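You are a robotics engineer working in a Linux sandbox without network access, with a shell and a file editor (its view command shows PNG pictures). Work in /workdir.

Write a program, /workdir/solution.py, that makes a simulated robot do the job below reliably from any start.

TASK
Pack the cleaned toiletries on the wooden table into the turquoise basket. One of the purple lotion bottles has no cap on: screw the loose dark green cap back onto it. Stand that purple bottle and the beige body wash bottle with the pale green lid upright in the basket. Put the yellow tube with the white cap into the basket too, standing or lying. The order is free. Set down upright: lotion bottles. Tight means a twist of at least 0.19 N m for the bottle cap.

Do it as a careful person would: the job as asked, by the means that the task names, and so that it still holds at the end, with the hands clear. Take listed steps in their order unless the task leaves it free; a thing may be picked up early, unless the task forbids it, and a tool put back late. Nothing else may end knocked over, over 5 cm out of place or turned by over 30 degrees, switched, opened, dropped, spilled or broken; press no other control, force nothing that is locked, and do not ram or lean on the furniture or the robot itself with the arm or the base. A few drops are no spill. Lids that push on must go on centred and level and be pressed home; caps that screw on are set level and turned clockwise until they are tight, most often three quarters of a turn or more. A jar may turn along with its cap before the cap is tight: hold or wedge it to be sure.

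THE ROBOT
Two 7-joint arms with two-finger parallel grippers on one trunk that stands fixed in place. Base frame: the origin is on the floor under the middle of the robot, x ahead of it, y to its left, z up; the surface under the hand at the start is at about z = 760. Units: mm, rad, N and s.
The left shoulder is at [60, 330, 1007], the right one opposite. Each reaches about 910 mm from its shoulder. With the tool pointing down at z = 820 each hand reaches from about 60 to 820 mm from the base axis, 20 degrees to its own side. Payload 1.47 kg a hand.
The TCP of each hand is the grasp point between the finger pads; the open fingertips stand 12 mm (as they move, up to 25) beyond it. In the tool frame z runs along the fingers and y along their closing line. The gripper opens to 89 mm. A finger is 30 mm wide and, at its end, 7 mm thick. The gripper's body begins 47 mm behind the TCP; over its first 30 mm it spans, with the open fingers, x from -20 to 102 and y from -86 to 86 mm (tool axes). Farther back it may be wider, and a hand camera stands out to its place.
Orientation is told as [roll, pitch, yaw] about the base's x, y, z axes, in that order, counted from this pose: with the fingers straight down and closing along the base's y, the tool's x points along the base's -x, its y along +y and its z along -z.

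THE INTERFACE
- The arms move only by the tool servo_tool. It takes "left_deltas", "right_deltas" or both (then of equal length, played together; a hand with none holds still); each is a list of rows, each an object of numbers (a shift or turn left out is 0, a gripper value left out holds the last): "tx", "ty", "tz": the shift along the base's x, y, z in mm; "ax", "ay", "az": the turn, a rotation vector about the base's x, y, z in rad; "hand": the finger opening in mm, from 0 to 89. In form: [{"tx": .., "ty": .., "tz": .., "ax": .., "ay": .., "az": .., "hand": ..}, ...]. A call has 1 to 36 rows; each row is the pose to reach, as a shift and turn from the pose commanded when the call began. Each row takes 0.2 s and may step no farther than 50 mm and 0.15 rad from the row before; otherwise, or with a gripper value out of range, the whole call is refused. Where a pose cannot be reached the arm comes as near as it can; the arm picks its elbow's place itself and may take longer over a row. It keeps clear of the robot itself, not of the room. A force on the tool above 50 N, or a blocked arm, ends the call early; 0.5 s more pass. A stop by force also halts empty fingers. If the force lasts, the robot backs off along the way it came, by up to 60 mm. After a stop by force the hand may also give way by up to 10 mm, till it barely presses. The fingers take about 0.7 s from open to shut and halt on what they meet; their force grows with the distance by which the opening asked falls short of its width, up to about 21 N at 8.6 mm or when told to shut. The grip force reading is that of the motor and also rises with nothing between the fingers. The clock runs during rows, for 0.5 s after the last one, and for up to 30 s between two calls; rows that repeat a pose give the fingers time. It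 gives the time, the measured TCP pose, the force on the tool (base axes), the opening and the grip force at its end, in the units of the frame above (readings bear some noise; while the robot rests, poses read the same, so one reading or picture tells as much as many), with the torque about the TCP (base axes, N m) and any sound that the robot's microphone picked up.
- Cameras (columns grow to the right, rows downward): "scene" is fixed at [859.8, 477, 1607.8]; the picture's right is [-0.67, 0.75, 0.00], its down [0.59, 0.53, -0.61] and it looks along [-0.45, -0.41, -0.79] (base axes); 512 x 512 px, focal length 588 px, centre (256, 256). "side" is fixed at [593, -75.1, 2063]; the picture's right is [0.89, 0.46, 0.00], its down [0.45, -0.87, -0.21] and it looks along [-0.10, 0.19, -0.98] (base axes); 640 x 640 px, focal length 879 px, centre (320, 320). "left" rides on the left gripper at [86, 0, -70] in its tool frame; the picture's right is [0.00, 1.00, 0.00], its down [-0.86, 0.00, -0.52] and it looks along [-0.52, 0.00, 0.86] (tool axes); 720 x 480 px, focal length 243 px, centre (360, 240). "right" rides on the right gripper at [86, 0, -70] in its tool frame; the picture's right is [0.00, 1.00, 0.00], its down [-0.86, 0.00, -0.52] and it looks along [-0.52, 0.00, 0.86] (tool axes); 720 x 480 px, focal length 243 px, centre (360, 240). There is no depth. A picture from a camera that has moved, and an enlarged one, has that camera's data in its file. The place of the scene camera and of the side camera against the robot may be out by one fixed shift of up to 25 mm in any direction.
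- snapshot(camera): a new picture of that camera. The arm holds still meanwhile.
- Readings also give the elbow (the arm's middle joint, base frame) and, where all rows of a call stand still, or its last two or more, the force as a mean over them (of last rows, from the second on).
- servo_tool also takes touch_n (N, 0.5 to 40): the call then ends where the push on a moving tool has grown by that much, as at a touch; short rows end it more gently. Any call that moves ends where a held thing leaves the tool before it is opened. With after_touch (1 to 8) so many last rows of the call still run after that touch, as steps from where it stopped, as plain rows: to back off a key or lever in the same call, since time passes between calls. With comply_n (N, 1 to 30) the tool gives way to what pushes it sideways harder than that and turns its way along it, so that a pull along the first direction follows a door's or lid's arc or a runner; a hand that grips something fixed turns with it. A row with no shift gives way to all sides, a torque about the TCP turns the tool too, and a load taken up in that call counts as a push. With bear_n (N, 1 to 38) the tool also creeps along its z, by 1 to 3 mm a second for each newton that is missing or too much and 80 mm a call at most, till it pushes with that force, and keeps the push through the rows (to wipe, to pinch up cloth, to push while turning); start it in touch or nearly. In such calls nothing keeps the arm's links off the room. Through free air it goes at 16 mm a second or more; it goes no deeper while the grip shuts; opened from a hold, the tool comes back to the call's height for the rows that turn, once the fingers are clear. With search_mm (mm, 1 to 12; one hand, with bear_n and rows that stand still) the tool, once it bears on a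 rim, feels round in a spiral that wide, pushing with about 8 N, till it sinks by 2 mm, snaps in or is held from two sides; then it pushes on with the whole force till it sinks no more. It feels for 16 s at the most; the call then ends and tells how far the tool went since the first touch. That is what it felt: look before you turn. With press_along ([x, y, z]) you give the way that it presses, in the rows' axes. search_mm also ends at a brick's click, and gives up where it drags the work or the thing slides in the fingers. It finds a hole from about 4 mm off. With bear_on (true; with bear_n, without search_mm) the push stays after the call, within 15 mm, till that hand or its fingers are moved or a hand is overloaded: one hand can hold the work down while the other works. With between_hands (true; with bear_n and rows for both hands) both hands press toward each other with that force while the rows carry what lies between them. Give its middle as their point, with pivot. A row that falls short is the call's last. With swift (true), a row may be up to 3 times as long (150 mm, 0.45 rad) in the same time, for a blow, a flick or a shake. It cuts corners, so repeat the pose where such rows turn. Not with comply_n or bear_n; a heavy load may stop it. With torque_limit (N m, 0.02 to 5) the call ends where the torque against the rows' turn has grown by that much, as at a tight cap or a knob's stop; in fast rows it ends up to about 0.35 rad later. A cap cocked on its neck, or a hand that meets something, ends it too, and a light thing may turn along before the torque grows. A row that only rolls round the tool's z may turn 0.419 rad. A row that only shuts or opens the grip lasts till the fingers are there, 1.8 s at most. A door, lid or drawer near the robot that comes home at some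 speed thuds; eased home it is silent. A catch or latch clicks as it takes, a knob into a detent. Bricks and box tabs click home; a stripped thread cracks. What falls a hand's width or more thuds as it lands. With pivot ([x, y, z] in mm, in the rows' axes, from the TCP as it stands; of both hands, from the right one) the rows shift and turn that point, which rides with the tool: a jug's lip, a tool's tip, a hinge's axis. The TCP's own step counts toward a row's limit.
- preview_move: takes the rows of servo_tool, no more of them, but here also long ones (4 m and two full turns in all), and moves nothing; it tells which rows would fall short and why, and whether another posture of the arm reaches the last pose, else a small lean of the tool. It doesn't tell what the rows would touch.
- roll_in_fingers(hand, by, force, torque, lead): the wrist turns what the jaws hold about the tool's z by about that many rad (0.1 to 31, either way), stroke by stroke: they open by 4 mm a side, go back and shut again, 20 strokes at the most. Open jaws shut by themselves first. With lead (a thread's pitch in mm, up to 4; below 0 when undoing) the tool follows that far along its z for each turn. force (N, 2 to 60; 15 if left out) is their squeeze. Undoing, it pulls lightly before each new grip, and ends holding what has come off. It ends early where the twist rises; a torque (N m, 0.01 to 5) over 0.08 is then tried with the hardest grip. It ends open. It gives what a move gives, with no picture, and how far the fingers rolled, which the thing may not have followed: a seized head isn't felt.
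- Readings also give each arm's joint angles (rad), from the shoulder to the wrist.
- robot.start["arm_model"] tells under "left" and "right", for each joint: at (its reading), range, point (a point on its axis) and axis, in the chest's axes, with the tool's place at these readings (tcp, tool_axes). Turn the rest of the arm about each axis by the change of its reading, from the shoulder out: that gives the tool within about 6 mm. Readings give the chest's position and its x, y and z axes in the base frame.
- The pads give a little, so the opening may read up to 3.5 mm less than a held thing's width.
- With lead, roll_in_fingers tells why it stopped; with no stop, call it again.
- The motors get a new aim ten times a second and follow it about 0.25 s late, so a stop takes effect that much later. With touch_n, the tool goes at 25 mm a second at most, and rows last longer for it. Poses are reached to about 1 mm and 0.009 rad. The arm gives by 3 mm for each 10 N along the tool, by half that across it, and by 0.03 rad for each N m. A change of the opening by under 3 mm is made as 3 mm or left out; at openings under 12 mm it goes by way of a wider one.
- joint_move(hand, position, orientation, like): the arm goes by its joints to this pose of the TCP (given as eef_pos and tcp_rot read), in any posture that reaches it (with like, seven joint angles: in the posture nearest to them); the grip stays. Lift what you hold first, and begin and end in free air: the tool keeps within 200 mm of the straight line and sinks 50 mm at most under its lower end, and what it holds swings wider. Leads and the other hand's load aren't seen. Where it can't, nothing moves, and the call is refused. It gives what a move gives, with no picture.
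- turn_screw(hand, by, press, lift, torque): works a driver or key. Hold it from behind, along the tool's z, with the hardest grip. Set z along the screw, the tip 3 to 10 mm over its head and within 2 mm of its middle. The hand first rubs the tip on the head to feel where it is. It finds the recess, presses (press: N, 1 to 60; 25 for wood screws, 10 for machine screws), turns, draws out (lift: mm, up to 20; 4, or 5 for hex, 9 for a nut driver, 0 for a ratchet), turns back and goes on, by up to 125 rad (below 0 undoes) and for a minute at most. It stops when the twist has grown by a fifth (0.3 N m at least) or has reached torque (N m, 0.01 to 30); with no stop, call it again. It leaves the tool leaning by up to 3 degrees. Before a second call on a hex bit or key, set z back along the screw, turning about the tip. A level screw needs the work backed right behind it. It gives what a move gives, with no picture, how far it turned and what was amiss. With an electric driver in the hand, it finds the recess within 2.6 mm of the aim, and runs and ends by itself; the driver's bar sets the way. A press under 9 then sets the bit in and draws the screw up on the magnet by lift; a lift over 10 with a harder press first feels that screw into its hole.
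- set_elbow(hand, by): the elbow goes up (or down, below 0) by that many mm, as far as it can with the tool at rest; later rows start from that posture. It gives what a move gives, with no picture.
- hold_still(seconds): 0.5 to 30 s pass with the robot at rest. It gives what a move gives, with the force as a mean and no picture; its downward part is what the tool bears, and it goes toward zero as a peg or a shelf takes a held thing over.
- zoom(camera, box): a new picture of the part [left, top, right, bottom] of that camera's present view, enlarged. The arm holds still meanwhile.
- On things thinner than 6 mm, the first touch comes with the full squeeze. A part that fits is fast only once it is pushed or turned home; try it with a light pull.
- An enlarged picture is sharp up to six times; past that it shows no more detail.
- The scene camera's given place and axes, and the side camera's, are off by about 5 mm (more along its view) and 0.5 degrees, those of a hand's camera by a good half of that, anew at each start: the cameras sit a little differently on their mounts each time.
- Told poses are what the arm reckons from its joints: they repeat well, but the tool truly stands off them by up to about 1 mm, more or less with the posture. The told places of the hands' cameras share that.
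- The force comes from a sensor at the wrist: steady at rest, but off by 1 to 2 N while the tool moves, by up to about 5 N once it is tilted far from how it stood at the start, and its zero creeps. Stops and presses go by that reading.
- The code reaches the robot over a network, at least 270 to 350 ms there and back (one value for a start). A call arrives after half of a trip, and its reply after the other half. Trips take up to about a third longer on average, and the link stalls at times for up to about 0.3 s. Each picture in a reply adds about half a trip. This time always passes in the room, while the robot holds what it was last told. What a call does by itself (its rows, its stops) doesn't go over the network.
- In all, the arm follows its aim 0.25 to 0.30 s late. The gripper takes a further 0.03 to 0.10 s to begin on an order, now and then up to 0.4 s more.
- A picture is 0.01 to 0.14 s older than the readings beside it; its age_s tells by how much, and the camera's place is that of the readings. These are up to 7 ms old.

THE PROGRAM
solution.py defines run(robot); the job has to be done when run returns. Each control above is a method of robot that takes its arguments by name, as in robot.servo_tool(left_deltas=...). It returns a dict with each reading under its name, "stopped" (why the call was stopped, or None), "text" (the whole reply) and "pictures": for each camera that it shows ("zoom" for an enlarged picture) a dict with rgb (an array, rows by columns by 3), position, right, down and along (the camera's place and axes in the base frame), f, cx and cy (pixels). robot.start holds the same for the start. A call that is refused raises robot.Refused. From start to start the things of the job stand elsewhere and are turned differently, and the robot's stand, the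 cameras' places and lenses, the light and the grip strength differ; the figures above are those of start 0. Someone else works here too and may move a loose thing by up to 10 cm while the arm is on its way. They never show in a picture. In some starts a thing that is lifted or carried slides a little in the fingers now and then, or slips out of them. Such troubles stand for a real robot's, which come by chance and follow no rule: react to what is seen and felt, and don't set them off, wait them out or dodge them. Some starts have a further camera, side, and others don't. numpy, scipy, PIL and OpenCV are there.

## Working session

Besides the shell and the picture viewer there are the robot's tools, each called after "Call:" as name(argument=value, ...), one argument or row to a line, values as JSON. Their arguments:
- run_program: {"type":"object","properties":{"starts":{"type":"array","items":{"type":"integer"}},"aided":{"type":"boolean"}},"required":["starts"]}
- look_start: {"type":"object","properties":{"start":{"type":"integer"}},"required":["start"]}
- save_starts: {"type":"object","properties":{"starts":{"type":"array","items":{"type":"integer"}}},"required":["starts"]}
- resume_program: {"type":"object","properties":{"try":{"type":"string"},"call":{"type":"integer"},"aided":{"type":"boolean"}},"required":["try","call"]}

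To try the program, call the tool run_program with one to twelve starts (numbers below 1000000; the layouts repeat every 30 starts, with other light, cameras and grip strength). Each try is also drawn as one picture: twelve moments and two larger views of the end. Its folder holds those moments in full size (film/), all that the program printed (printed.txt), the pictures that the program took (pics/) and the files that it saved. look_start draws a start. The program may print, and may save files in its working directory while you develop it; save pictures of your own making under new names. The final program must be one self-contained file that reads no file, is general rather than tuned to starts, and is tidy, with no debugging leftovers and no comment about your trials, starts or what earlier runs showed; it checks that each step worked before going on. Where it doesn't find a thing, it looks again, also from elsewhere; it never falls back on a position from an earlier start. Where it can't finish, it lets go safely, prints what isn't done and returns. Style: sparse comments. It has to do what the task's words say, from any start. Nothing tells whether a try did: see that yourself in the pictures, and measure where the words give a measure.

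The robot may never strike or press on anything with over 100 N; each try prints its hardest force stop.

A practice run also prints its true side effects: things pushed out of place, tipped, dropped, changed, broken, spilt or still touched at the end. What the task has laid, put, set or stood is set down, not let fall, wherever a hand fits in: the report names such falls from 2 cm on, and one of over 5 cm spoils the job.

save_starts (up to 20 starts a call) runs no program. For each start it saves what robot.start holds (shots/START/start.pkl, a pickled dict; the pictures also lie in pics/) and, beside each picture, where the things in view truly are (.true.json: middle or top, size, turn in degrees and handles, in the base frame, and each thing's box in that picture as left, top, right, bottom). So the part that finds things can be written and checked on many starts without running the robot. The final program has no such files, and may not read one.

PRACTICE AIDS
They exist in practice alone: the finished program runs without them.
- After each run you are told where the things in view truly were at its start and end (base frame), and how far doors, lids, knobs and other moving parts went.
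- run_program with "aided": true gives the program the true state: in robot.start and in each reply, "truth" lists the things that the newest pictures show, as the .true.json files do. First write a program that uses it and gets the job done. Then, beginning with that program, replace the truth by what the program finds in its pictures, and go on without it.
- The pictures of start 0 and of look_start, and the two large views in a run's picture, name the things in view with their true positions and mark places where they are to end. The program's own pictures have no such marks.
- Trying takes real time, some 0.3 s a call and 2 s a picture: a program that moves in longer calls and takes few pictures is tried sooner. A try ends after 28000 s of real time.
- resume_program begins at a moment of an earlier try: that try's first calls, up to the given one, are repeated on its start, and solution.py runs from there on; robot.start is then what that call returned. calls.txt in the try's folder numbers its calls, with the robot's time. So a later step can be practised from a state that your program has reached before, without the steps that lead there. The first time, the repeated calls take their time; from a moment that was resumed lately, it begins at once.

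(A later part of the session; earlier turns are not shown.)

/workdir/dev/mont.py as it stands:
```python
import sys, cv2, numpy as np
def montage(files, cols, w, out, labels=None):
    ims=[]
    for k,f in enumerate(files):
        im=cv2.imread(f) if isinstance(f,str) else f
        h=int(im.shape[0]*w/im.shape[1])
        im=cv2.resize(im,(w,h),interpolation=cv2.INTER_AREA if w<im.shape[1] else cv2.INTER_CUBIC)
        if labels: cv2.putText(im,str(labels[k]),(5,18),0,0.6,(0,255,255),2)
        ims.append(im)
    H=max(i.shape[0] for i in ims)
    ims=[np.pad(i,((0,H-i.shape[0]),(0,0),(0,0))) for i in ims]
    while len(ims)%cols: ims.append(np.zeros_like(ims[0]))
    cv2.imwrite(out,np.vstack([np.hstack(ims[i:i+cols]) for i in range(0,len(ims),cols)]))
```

View /workdir/view/m_scene.png

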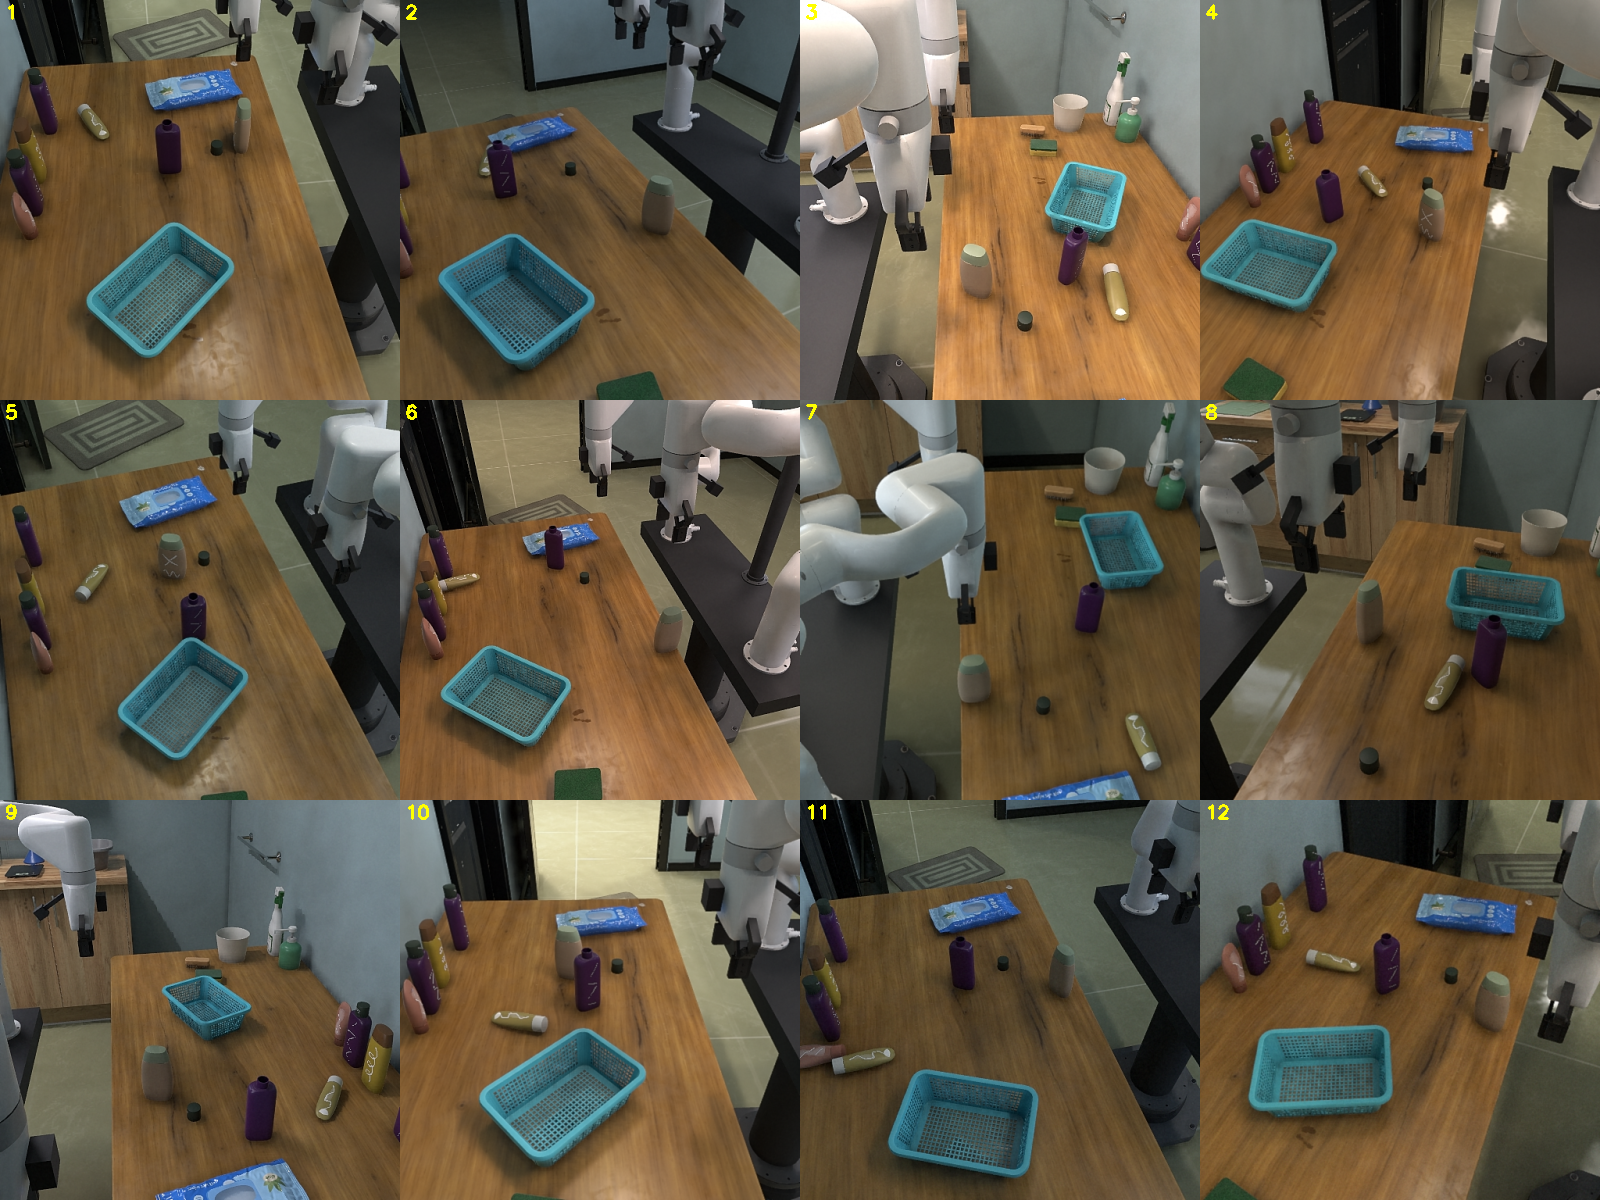

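View /workdir/view/m_side.png

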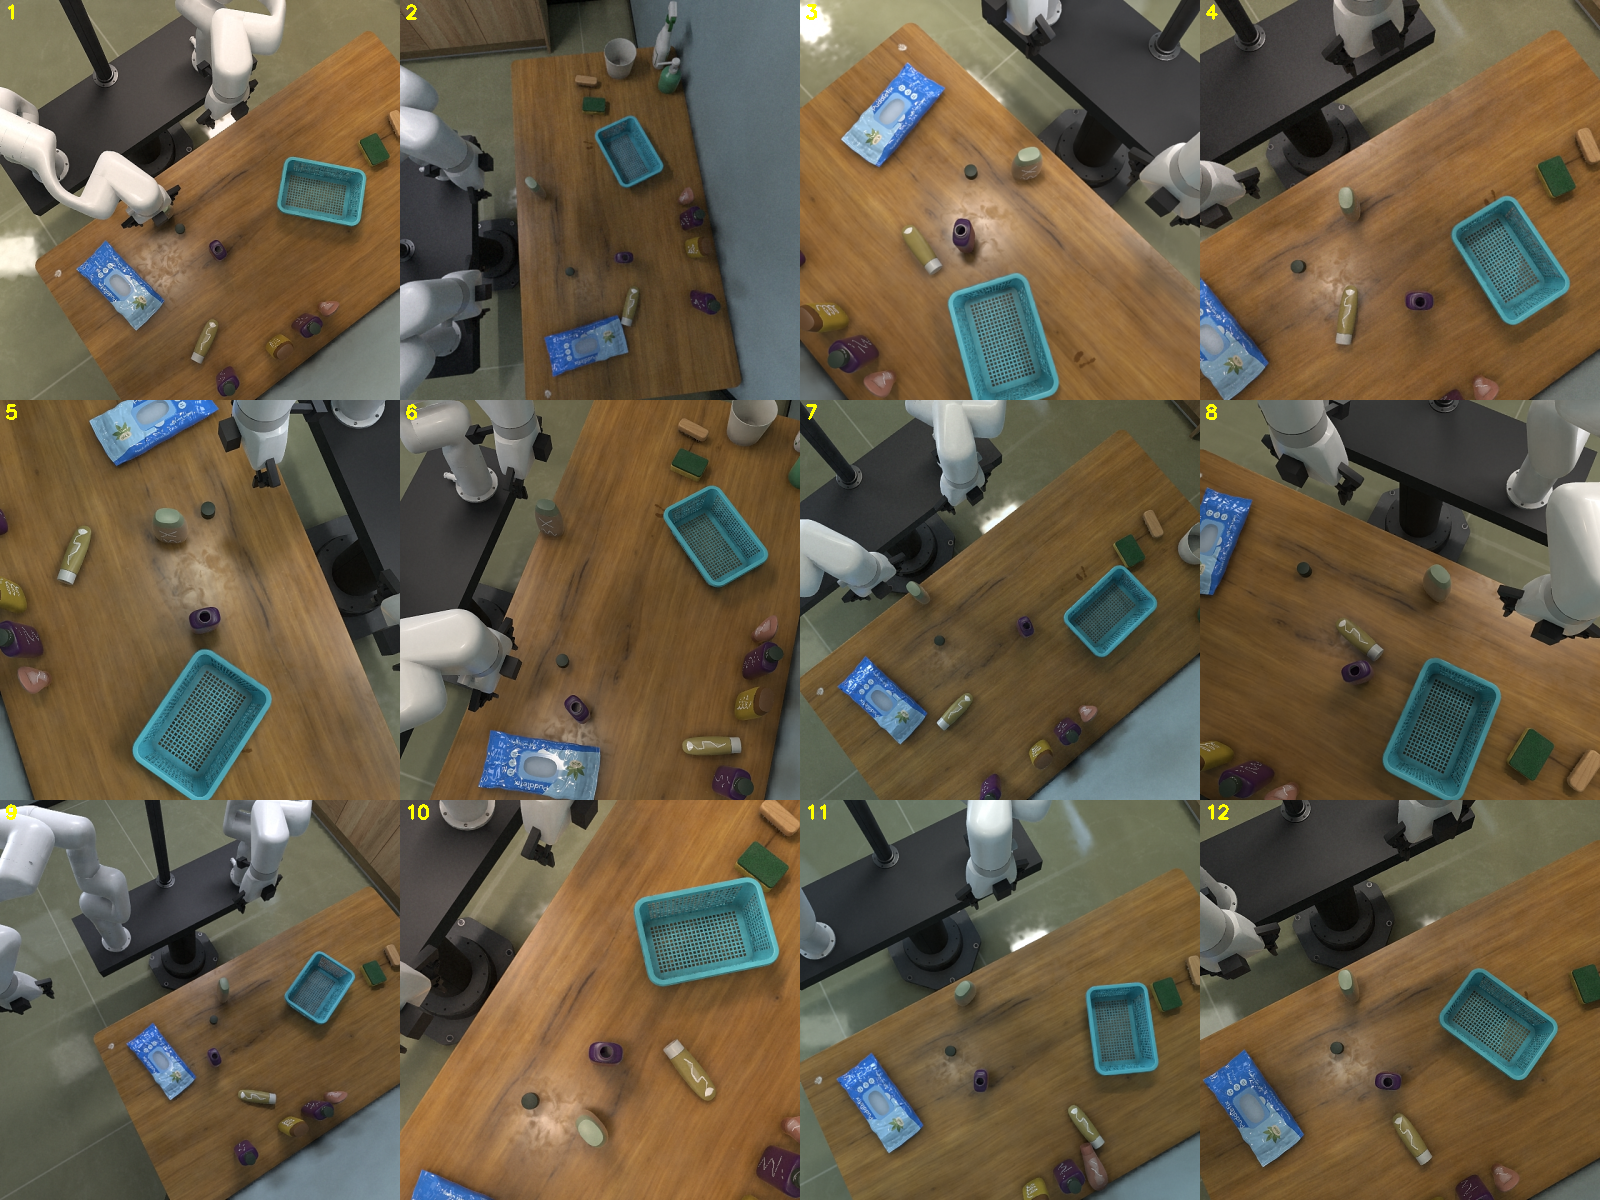

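View /workdir/view/m_right.png

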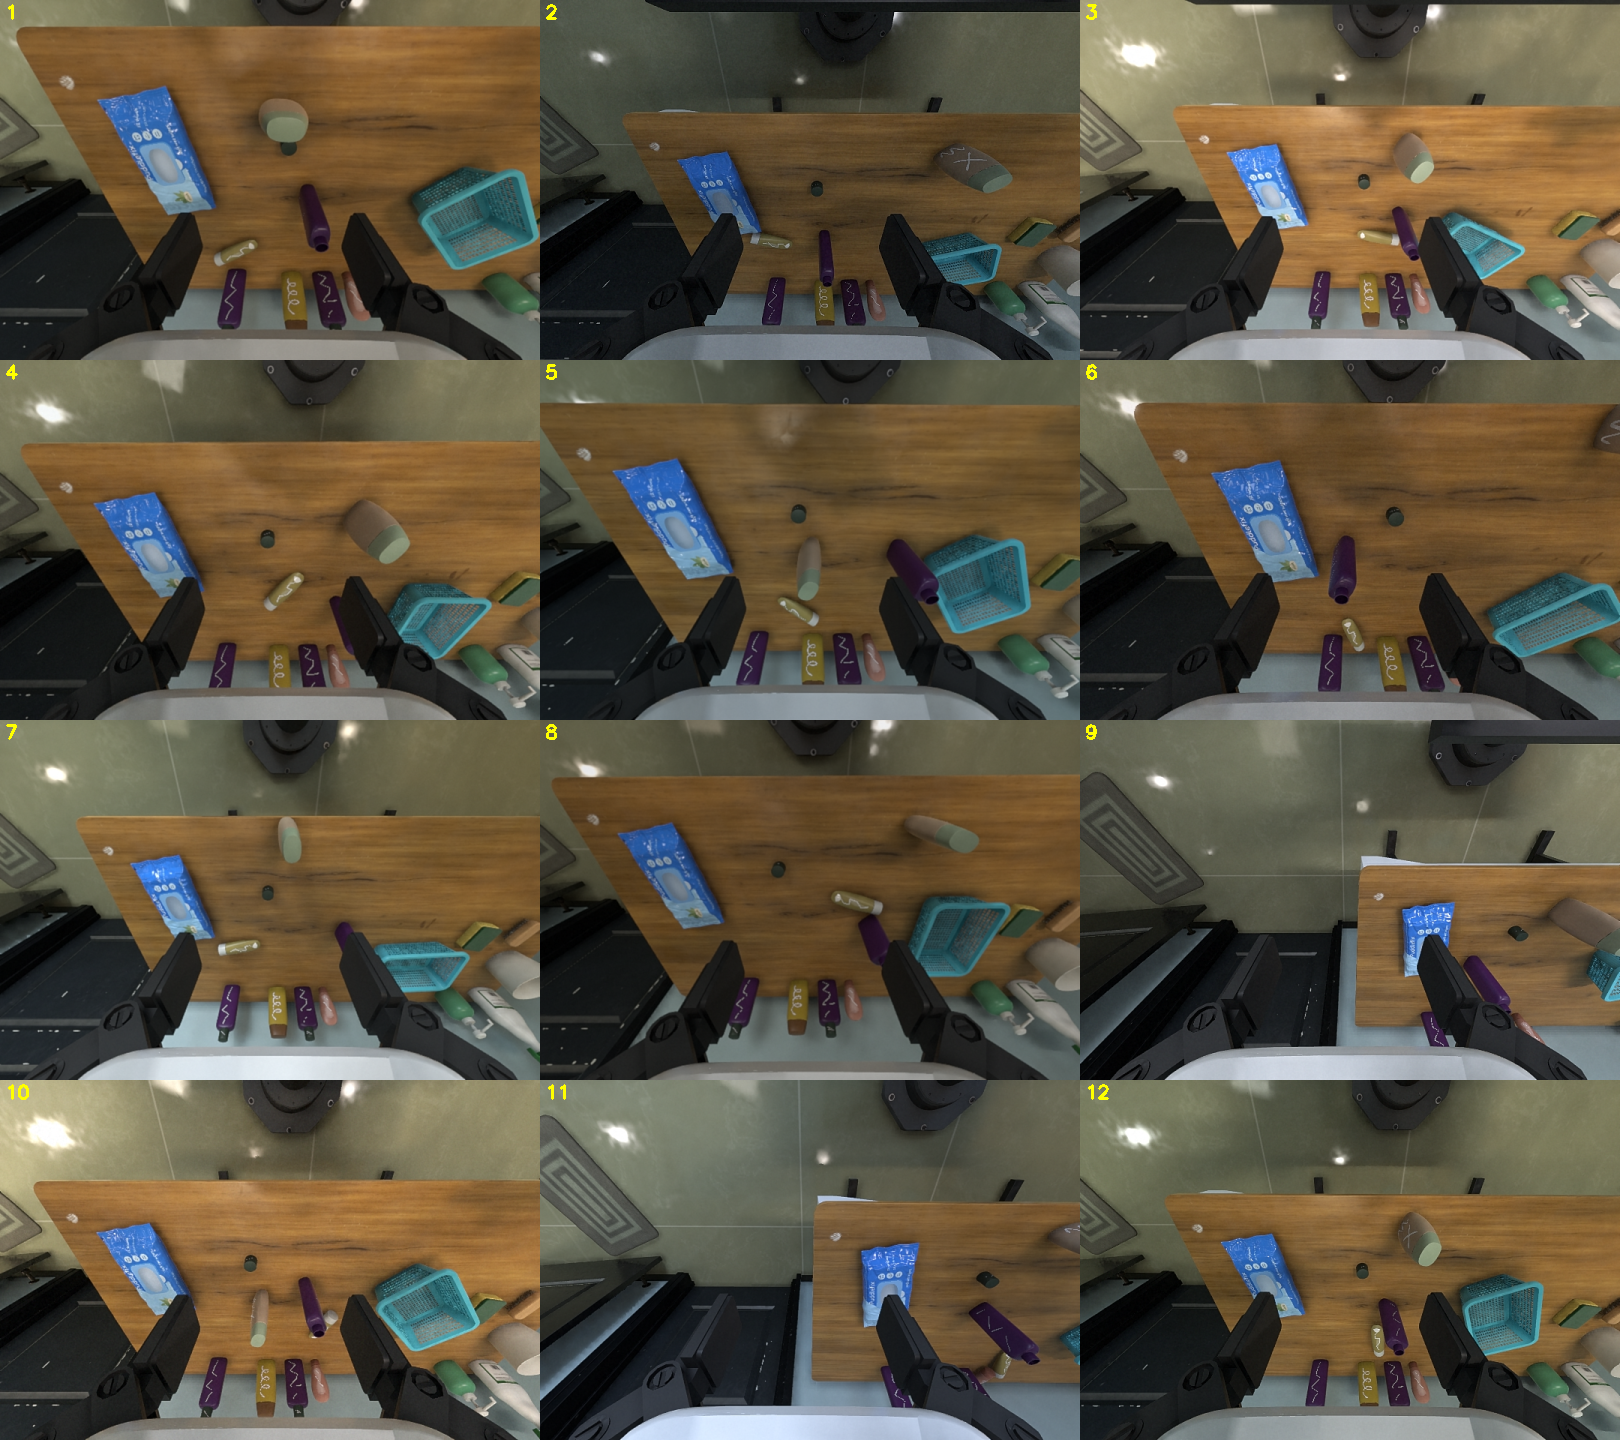

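```bash
cd /workdir; cat > dev/truth.py <<'E'
import pickle, json, numpy as np, glob
def load(i):
    s=pickle.load(open(f'/workdir/shots/{i}/start.pkl','rb'))
    T={}
    for f in sorted(glob.glob(f'/workdir/shots/{i}/pics/*.true.json')):
        for t in json.load(open(f))['things']:
            if t['name']=='bottle cap' and t['centre'][2]>800: continue
            T[t['name']]=t
    return s,T
E
cat > /tmp/a.py <<'E'
import sys; sys.path.insert(0,'/workdir/dev')
from truth import *; from mont import *
ims=[]
for i in range(30):
    s,T=load(i)
    if 'bottle cap' not in T and i<10: T['bottle cap']=load(i+30)[1].get('bottle cap')
    im=np.full((300,330,3),255,np.uint8)
    def P(p): return (int(165+(-p[1]+50)*0.3),int(300-(p[0]-150)*0.3))
    for sy in (330,-330):
        cv2.circle(im,P((60,sy)),int(715*.3),(200,200,200),1); cv2.circle(im,P((60,sy)),int(870*.3),(230,200,200),1)
    def box(c,a,b,yaw,col):
        y=np.radians(yaw); u=np.array([np.cos(y),np.sin(y)]); v=np.array([-u[1],u[0]]); c=np.array(c[:2])
        cv2.fillPoly(im,[np.array([P(c+u*a/2*p+v*b/2*q) for p,q in((1,1),(1,-1),(-1,-1),(-1,1))])],col)
    for n,col in(('plastic basket',(200,200,0)),('slim lotion bottle',(128,0,128)),('body wash bottle',(130,160,200)),('bottle cap',(0,80,0))):
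        t=T.get(n)
        if t: box(t['centre'],t['size'][0],t['size'][1],t['yaw'],col)
    t=T['sun lotion tube']; box(t['centre'],42,125,t['yaw'],(0,200,220))
    y=np.radians(t['yaw']); box(np.array(t['centre'][:2])+62*np.array([np.sin(y),-np.cos(y)]),36,22,t['yaw'],(150,150,150))
    c=T.get('bottle cap')
    if c:
        o=np.array(c['centre'][:2])-[540,-100]
        box(o+[940,-247],65,39,90,(60,0,60)); box(o+[954,-66],70,42,90,(0,120,160));box(o+[950,30],65,39,90,(60,0,60));box(o+[940,100],42,35,90,(150,150,250)); box(o+[577,-353],273,128,-170,(255,120,0))
    cv2.rectangle(im,(0,0),(329,299),(0,0,0),1)
    cv2.putText(im,str(i),(5,290),0,0.7,(0,0,0),2)
    ims.append(im)
montage(ims,6,300,'/workdir/view/lay.png')
E
python3 /tmp/a.py
```

```text
(no output)
```

View /workdir/view/lay.png

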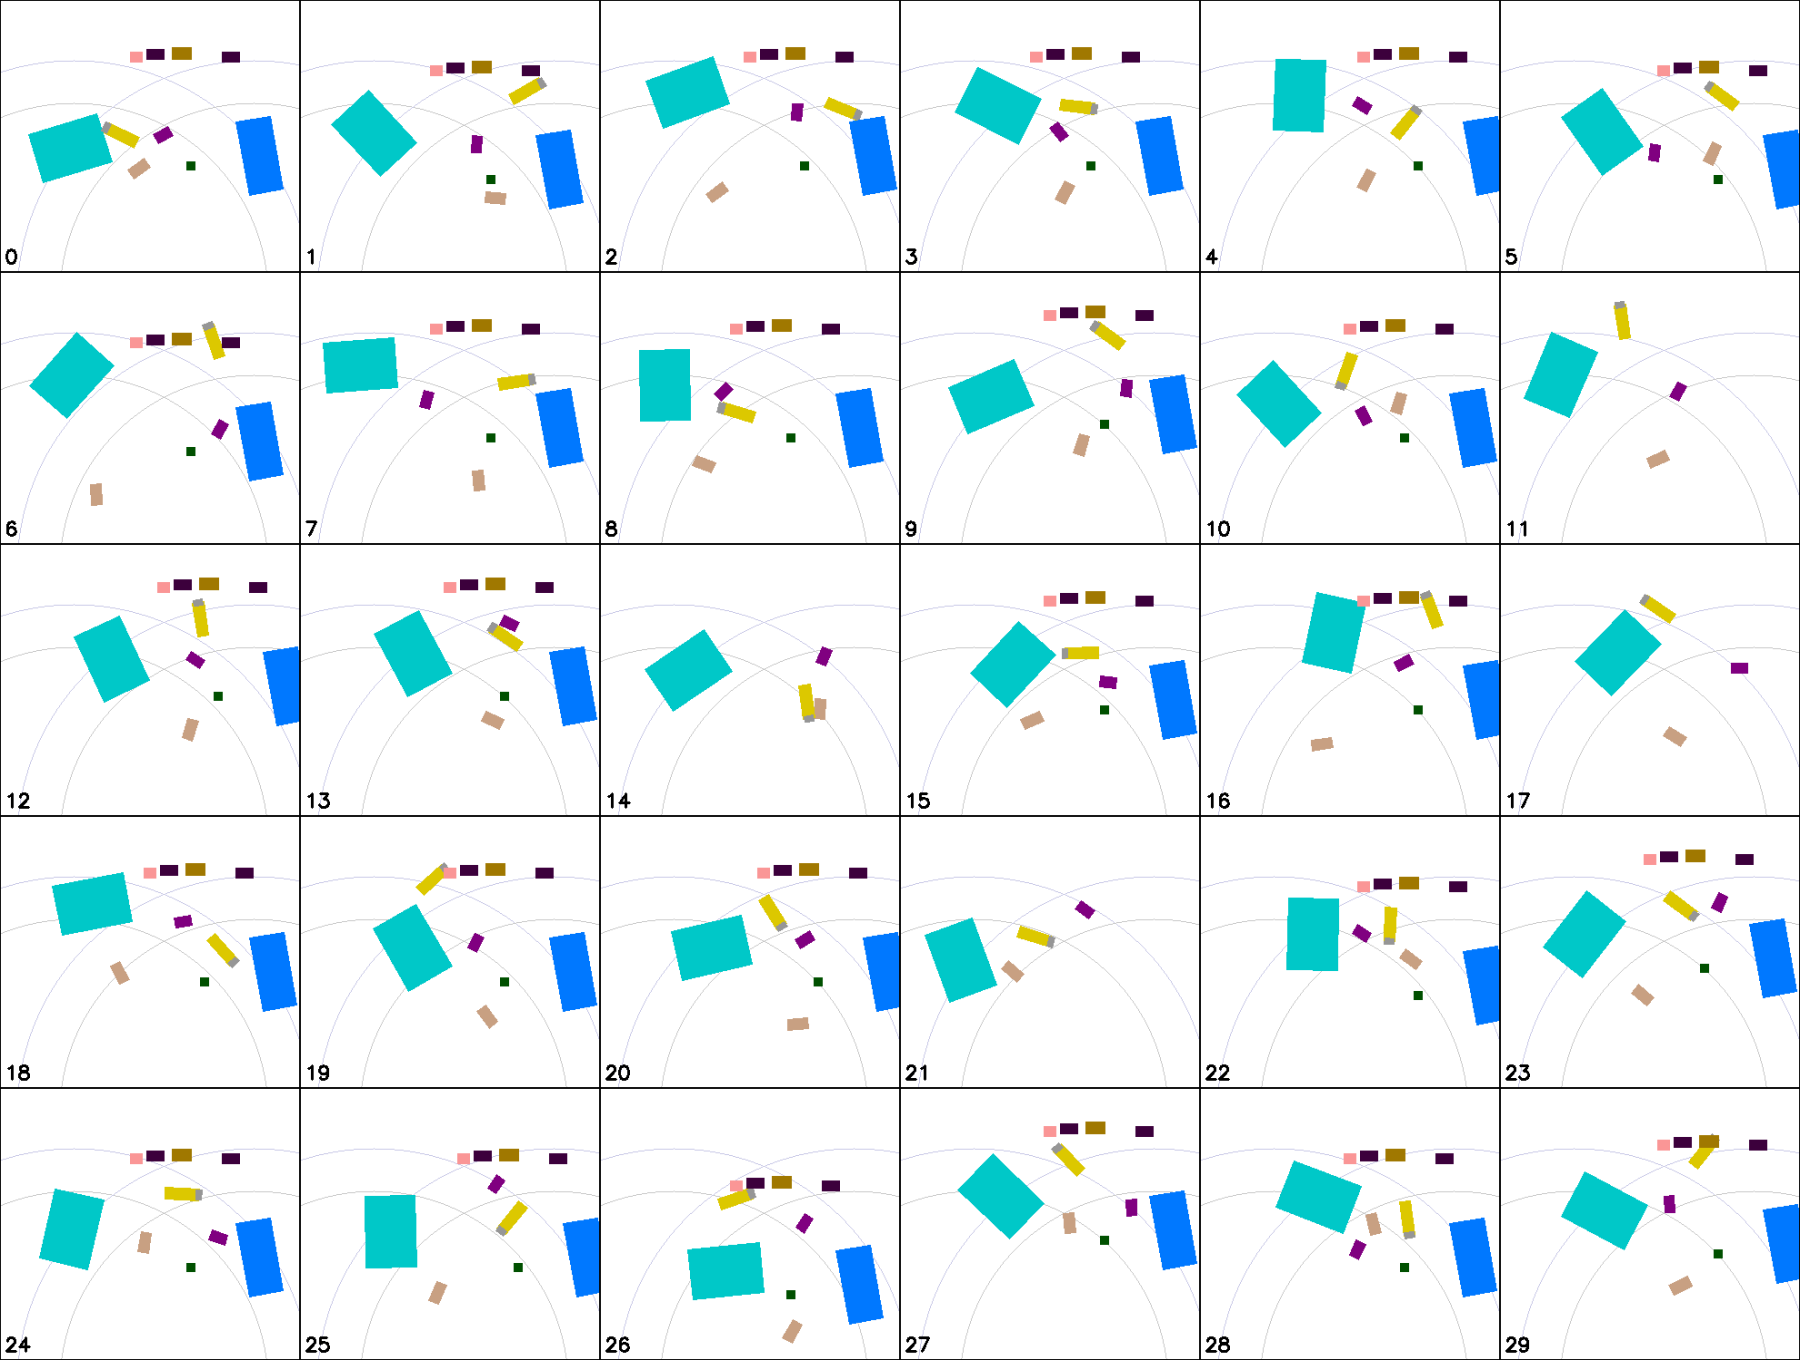

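```bash
cd /workdir; cat > /tmp/a.py <<'E'
import sys; sys.path.insert(0,'/workdir/dev')
from truth import *; from mont import *
def proj(c,P):
    d=P-c['position']; z=d@c['along']
    return np.stack([c['cx']+c['f']*(d@c['right'])/z,c['cy']+c['f']*(d@c['down'])/z],-1)
ims=[];L=[1,5,6,9,11,12,13,14,16,17,19,26,27,29,8,2]
for i in L:
    s,T=load(i)
    c=s['pictures']['side']; t=T['sun lotion tube']['centre']
    g=np.linspace(180,-180,400)
    X,Y=np.meshgrid(t[0]+g,t[1]+g,indexing='ij')
    uv=proj(c,np.stack([X,Y,np.full_like(X,770)],-1)).astype(np.float32)
    ims.append(cv2.remap(c['rgb'][...,::-1].copy(),uv[...,0],uv[...,1],cv2.INTER_CUBIC))
montage(ims,4,360,'/workdir/view/a.png',L)
E
python3 /tmp/a.py
```

```text
(no output)
```

View /workdir/view/a.png

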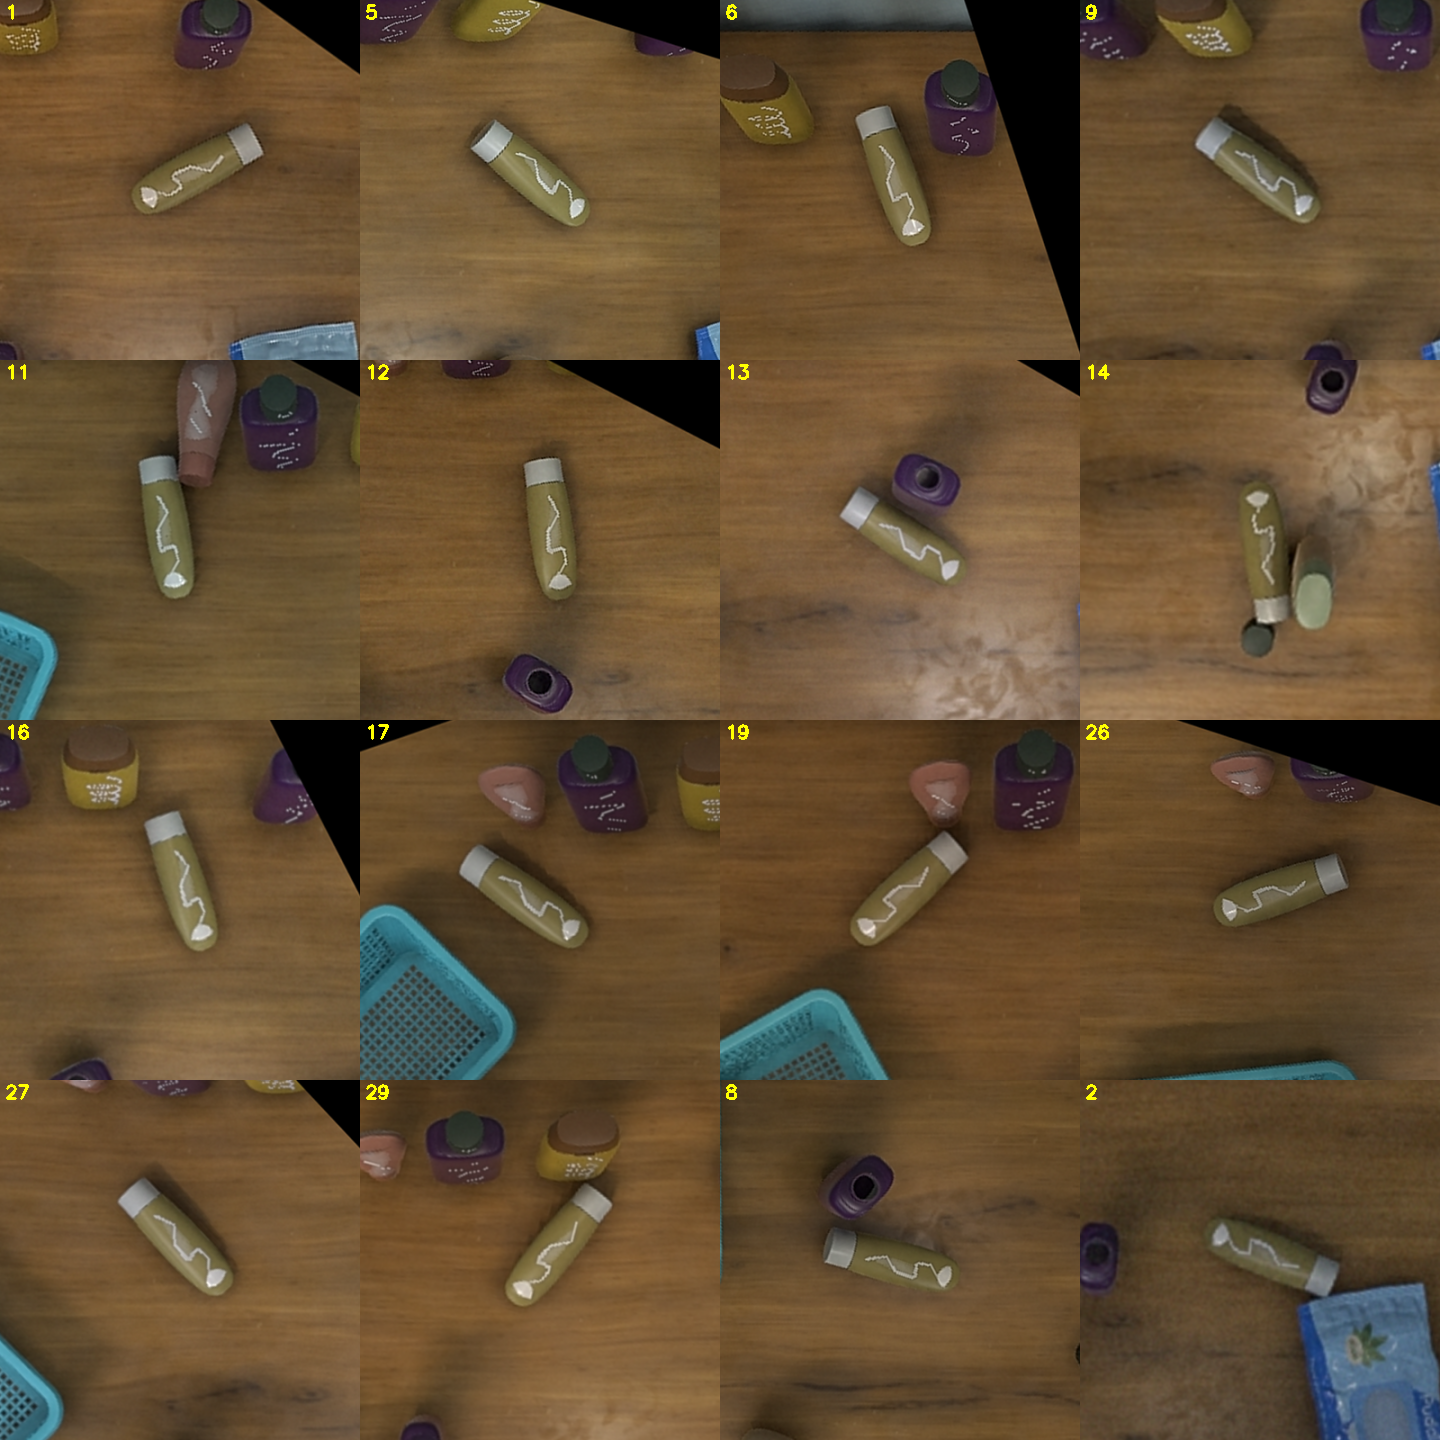

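```bash
cd /workdir; cat > dev/lib0.py <<'E'
import numpy as np, pickle, time
from scipy.spatial.transform import Rotation as Rot
R0=np.diag([-1.,1,-1])
def rot(v): return Rot.from_rotvec(v).as_matrix()
def Rof(rpy): return Rot.from_euler('xyz',rpy).as_matrix()@R0
def rpy_of(R): return Rot.from_matrix(R@R0.T).as_euler('xyz')
def tool(yaw,tilt=0,roll=0):
    return rot([0,0,np.radians(yaw)])@rot([0,-np.radians(tilt),0])@R0@rot([0,0,np.radians(roll)])
def proj(c,P):
    d=np.asarray(P,float)-c['position']; z=d@c['along']
    return np.stack([c['cx']+c['f']*(d@c['right'])/z,c['cy']+c['f']*(d@c['down'])/z],-1)
class Bot:
    def __init__(s,robot):
        s.r=robot; s.last=robot.start; s.cmd={h:s.pose(h) for h in('left','right')}; s.pics=[]
    def pose(s,h): return np.array(s.last[h+'_eef_pos']),Rof(s.last[h+'_tcp_rot'])
    def rows(s,h,p,R,hand=None,step=30,astep=.12):
        p0,R0_=s.cmd[h]; w=Rot.from_matrix(R@R0_.T).as_rotvec(); d=np.asarray(p)-p0
        n=int(max(1,np.ceil(np.linalg.norm(d)/step),np.ceil(np.linalg.norm(w)/astep)))
        out=[]
        for k in range(1,n+1):
            r=dict(zip(('tx','ty','tz','ax','ay','az'),map(float,np.r_[d,w]*k/n)))
            if hand is not None: r['hand']=hand
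            out.append(r)
        return out
    def go(s,h,p,R=None,hand=None,step=30,astep=.12,**kw):
        if R is None: R=s.cmd[h][1]
        while True:
            rows=s.rows(h,p,R,hand,step,astep); more=len(rows)>36; rows=rows[:36]
            s.last=s.r.servo_tool(**{h+'_deltas':rows},**kw)
            r=rows[-1]; p0,Q=s.cmd[h]
            s.cmd[h]=(p0+[r['tx'],r['ty'],r['tz']],rot([r['ax'],r['ay'],r['az']])@Q)
            if s.last['stopped']:
                print('STOP',s.last['stopped']); s.cmd[h]=s.pose(h); break
            if not more: break
        return s.last
    def zoom(s,cam,P,half,tag=''):
        c=s.r.snapshot(camera=cam)['pictures'][cam]
        u,v=proj(c,P); r=half*c['f']/((np.asarray(P)-c['position'])@c['along'])
        H,W=c['rgb'].shape[:2]
        z=s.r.zoom(camera=cam,box=[int(max(0,u-r)),int(max(0,v-r)),int(min(W,u+r)),int(min(H,v+r))])
        s.pics.append((tag,c,z['pictures']['zoom'],{k:v for k,v in z.items() if k!='pictures'}))
        return z
E
cat > solution.py <<'E'
import sys; sys.path.insert(0,'/workdir/dev')
from lib0 import *
def run(robot):
    b=Bot(robot)
    t=time.time()
    r=b.go('left',[450,150,1100],tool(0))
    print(r['text'], list(r), list(r['pictures']))
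    r=b.go('right',[420,-200,1080],tool(0))
    r=b.go('right',[480,-170,1080],tool(90,59))
    print(r['text'])
    p=robot.preview_move(left_deltas=[dict(tx=500)]); print(p)
    p=robot.preview_move(left_deltas=[dict(tx=200),dict(tx=450,tz=-300,ay=-1.0)]); print(p)
    for o in (89,60,40,0):
        b.go('left',[450,150,1100],tool(90),hand=o)
        r=robot.hold_still(seconds=1)
        z=b.zoom('right',[450,150,1140],130,f'front{o}')
        print(r['left_opening'],r['left_grasp_force'])
    print(z['text'],{k:(v if k!='rgb' else v.shape) for k,v in z['pictures']['zoom'].items()})
    b.go('left',[450,150,1100],tool(0),hand=89)
    b.zoom('right',[450,150,1190],170,'side89')
    b.go('left',[450,150,1100],tool(0),hand=40)
    b.zoom('right',[450,150,1190],170,'side40')
    b.go('left',[450,150,1100],tool(-90),hand=89)
    b.zoom('right',[450,150,1190],170,'back')
    b.go('left',[400,330,1100],tool(0),hand=89)
    for cam in('scene','side'):
        b.zoom(cam,[654,1,840],100,cam+'bottle')
        b.zoom(cam,[530,90,830],90,cam+'wash')
        b.zoom(cam,[652,154,774],90,cam+'tube')
        b.zoom(cam,[540,-100,774],40,cam+'cap')
    pickle.dump(b.pics,open('pics.pkl','wb'))
    print(time.time()-t)
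E
```

```text
(no output)
```

Call:
run_program(
  starts=[0],
  aided=true,
)

```text
start 0: the program ran to its end; ended at 49 s after 47 calls; force stops 0; side effects: none; picture: runs/003_start0/film.png
truly, at the start (base frame, mm): slim lotion bottle middle [654.0, 1.0, 840.0], turned -61.0 degrees; basket top [606.0, 342.0, 764.0], turned -73.0 degrees; body wash bottle middle [530.0, 90.0, 821.0], turned -55.0 degrees; sun lotion tube middle [652.0, 154.0, 774.0], turned 154.0 degrees; plastic basket middle [606.0, 342.0, 800.0], turned -73.0 degrees; body wash bottle lid middle [530.0, 90.0, 889.0], turned to -0.0 degrees (shut 0.0, open 150.0); bottle cap middle [540.0, -100.0, 775.0], turned -90.0 degrees
truly, at the end (base frame, mm): slim lotion bottle middle [654.0, 1.0, 840.0], turned -61.0 degrees; basket top [606.0, 342.0, 764.0], turned -73.0 degrees; body wash bottle middle [530.0, 90.0, 821.0], turned -55.0 degrees; sun lotion tube middle [652.0, 154.0, 774.0], turned 154.0 degrees; plastic basket middle [606.0, 342.0, 800.0], turned -73.0 degrees; bottle cap middle [540.0, -100.0, 775.0], turned -90.0 degrees; body wash bottle lid middle [530.0, 90.0, 889.0], turned to -0.0 degrees (shut 0.0, open 150.0); wipes pack flap middle [577.0, -353.0, 797.0], turned to -0.0 degrees (shut 0.0, open 176.0); wet wipe middle [578.0, -358.0, 783.0], its own corners [[658.0, -292.0, 783.0], [480.0, -322.0, 783.0], [487.0, -359.0, 784.0], [664.0, -329.0, 784.0]], 66% lying open; wipes pack middle [577.0, -353.0, 778.0], turned -170.0 degrees; tube cap middle [680.0, 209.0, 780.0], turned 154.0 degrees
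truly, parts that move: body wash bottle lid turns from 0 (shut) to 150 (open) degrees: -0 at the start, -0 to -0 on the way, -0 at the end; wipes pack flap turns from 0 (shut) to 176 (open) degrees: -0 at the start, -0 to -0 on the way, -0 at the end
: 0, 'foot_top_z': [760.0, 796.0]}, {'name': 'tube cap', 'centre': [680.0, 209.0, 780.0], 'size': [36.0, 36.0, 22.0], 'yaw': 154.0, 'tilt': 85, 'foot_top_z': [758.0, 801.0]}], 'pictures': {}}
{'stopped': None, 'text': 'every row is in reach', 'every row is in reach': '', 'truth': [{'name': 'slim lotion bottle', 'centre': [654.0, 1.0, 840.0], 'size': [61.0, 38.0, 160.0], 'yaw': -61.0, 'tilt': 0, 'foot_top_z': [760.0, 920.0]}, {'name': 'basket', 'top': [606.0, 342.0, 764.0], 'size': [207.0, 129.0], 'yaw': -73.0}, {'name': 'body wash bottle', 'centre': [530.0, 90.0, 821.0], 'size': [75.0, 40.0, 123.0], 'yaw': -55.0, 'tilt': 0, 'foot_top_z': [760.0, 883.0]}, {'name': 'sun lotion tube', 'centre': [652.0, 154.0, 774.0], 'size': [42.0, 35.0, 125.0], 'yaw': 154.0, 'tilt': 85, 'foot_top_z': [748.0, 800.0]}, {'name': 'plastic basket', 'centre': [606.0, 342.0, 800.0], 'size': [262.0, 184.0, 80.0], 'yaw': -73.0, 'tilt': 0, 'foot_top_z': [760.0, 840.0]}, {'name': 'body wash bottle lid', 'centre': [530.0, 90.0, 889.0], 'handles': [[515.0, 80.0, 888.0]], 'moves': 'turns', 'axis': [-0.58, 0.82, 0.0], 'pivot': [544.0, 100.0, 877.0], 'now': -0.0, 'shut_open': [0.0, 150.0]}, {'name': 'bottle cap', 'centre': [540.0, -100.0, 775.0], 'size': [32.0, 32.0, 30.0], 'yaw': -90.0, 'tilt': 0, 'foot_top_z': [760.0, 790.0]}, {'name': 'wipes pack flap', 'centre': [577.0, -353.0, 797.0], 'handles': [[571.0, -318.0, 797.0]], 'moves': 'turns', 'axis': [0.99, 0.17, 0.0], 'pivot': [582.0, -382.0, 797.0], 'now': -0.0, 'shut_open': [0.0, 176.0]}, {'name': 'wet wipe',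 'centre': [578.0, -358.0, 783.0], 'corners': [[674.0, -384.0, 782.0], [658.0, -292.0, 783.0], [480.0, -322.0, 783.0], [496.0, -414.0, 782.0]], 'top_z': 784.0, 'own_corners': [[658.0, -292.0, 783.0], [480.0, -322.0, 783.0], [487.0, -359.0, 784.0], [664.0, -329.0, 784.0]], 'lies_open': 0.66}, {'name': 'wipes pack', 'centre': [577.0, -353.0, 778.0], 'size': [273.0, 128.0, 36.0], 'yaw': -170.0, 'tilt': 0, 'foot_top_z': [760.0, 796.0]}, {'name': 'tube cap', 'centre': [680.0, 209.0, 780.0], 'size': [36.0, 36.0, 22.0], 'yaw': 154.0, 'tilt': 85, 'foot_top_z': [758.0, 801.0]}], 'pictures': {}}
88.8 0.0
60.0 0.1
40.0 0.1
0.0 17.2
2.93 times; it has an f, cx and cy of its own {'position': array([ 422.4, -278.5, 1067.8]), 'right': array([-0.9194,  0.3611,  0.156 ]), 'down': array([0.2245, 0.156 , 0.9619]), 'along': array([ 0.323 ,  0.9194, -0.2244]), 'f': 711.1, 'cx': 102.4, 'cy': -20.5, 'age_s': 0.034, 'rgb': (480, 720, 3)}
52.89913749694824
```

```bash
cd /workdir; ls runs/003_start0 runs/003_start0/pics | head -30; cut -c1-300 runs/003_start0/printed.txt | sed -n 1,60p | grep -v "^left_\|^right_\|^chest"; cat > /tmp/a.py <<'E'
import sys; sys.path.insert(0,'/workdir/dev')
from mont import *; import pickle,glob
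P=pickle.load(open(glob.glob('/workdir/runs/003_start0/**/pics.pkl',recursive=True)[0],'rb'))
montage([p[2]['rgb'][...,::-1].copy() for p in P[:7]],3,600,'/workdir/view/a.png',[p[0] for p in P])
montage([p[2]['rgb'][...,::-1].copy() for p in P[7:]],4,400,'/workdir/view/b.png',[p[0] for p in P[7:]])
E
python3 /tmp/a.py
```

```text
runs/003_start0:
calls.txt
film
film.png
pics
pics.pkl
printed.txt
solution.py

runs/003_start0/pics:
000_left.json
000_left.png
000_right.json
000_right.png
000_scene.json
000_scene.png
000_side.json
000_side.png
010_right.json
010_right.png
011_zoom.json
011_zoom.png
014_right.json
014_right.png
015_zoom.json
015_zoom.png
019_right.json
019_right.png
020_zoom.json
020_zoom.png
time_s: 2.1
left joints allow a turn about the tool's z of: [1.222, -5.585]
time_s: 7.5
right hand out of reach, approached as far as the arm can: row 13 (row 13: joint 2, 7 at its end (1 is at the shoulder); short by 4.0 mm and 0.105 rad)
right joints allow a turn about the tool's z of: [6.283, 0.0]
{'stopped': None, 'text': 'left hand would fall short: row 1 (row 1: joint 1 at its end (1 is at the shoulder); short by 295.0 mm and 0.0 rad; no clear posture reaches the last pose from here)', 'left hand would fall short': 'row 1 (row 1: joint 1 at its end (1 is at the shoulder); short by 295.0 mm
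{'stopped': None, 'text': 'every row is in reach', 'every row is in reach': '', 'truth': [{'name': 'slim lotion bottle', 'centre': [654.0, 1.0, 840.0], 'size': [61.0, 38.0, 160.0], 'yaw': -61.0, 'tilt': 0, 'foot_top_z': [760.0, 920.0]}, {'name': 'basket', 'top': [606.0, 342.0, 764.0], 'size': [207.0
88.8 0.0
60.0 0.1
40.0 0.1
0.0 17.2
2.93 times; it has an f, cx and cy of its own {'position': array([ 422.4, -278.5, 1067.8]), 'right': array([-0.9194,  0.3611,  0.156 ]), 'down': array([0.2245, 0.156 , 0.9619]), 'along': array([ 0.323 ,  0.9194, -0.2244]), 'f': 711.1, 'cx': 102.4, 'cy': -20.5, 'age_s': 0.034, 'rgb': (480, 720, 3)}
52.89913749694824
```

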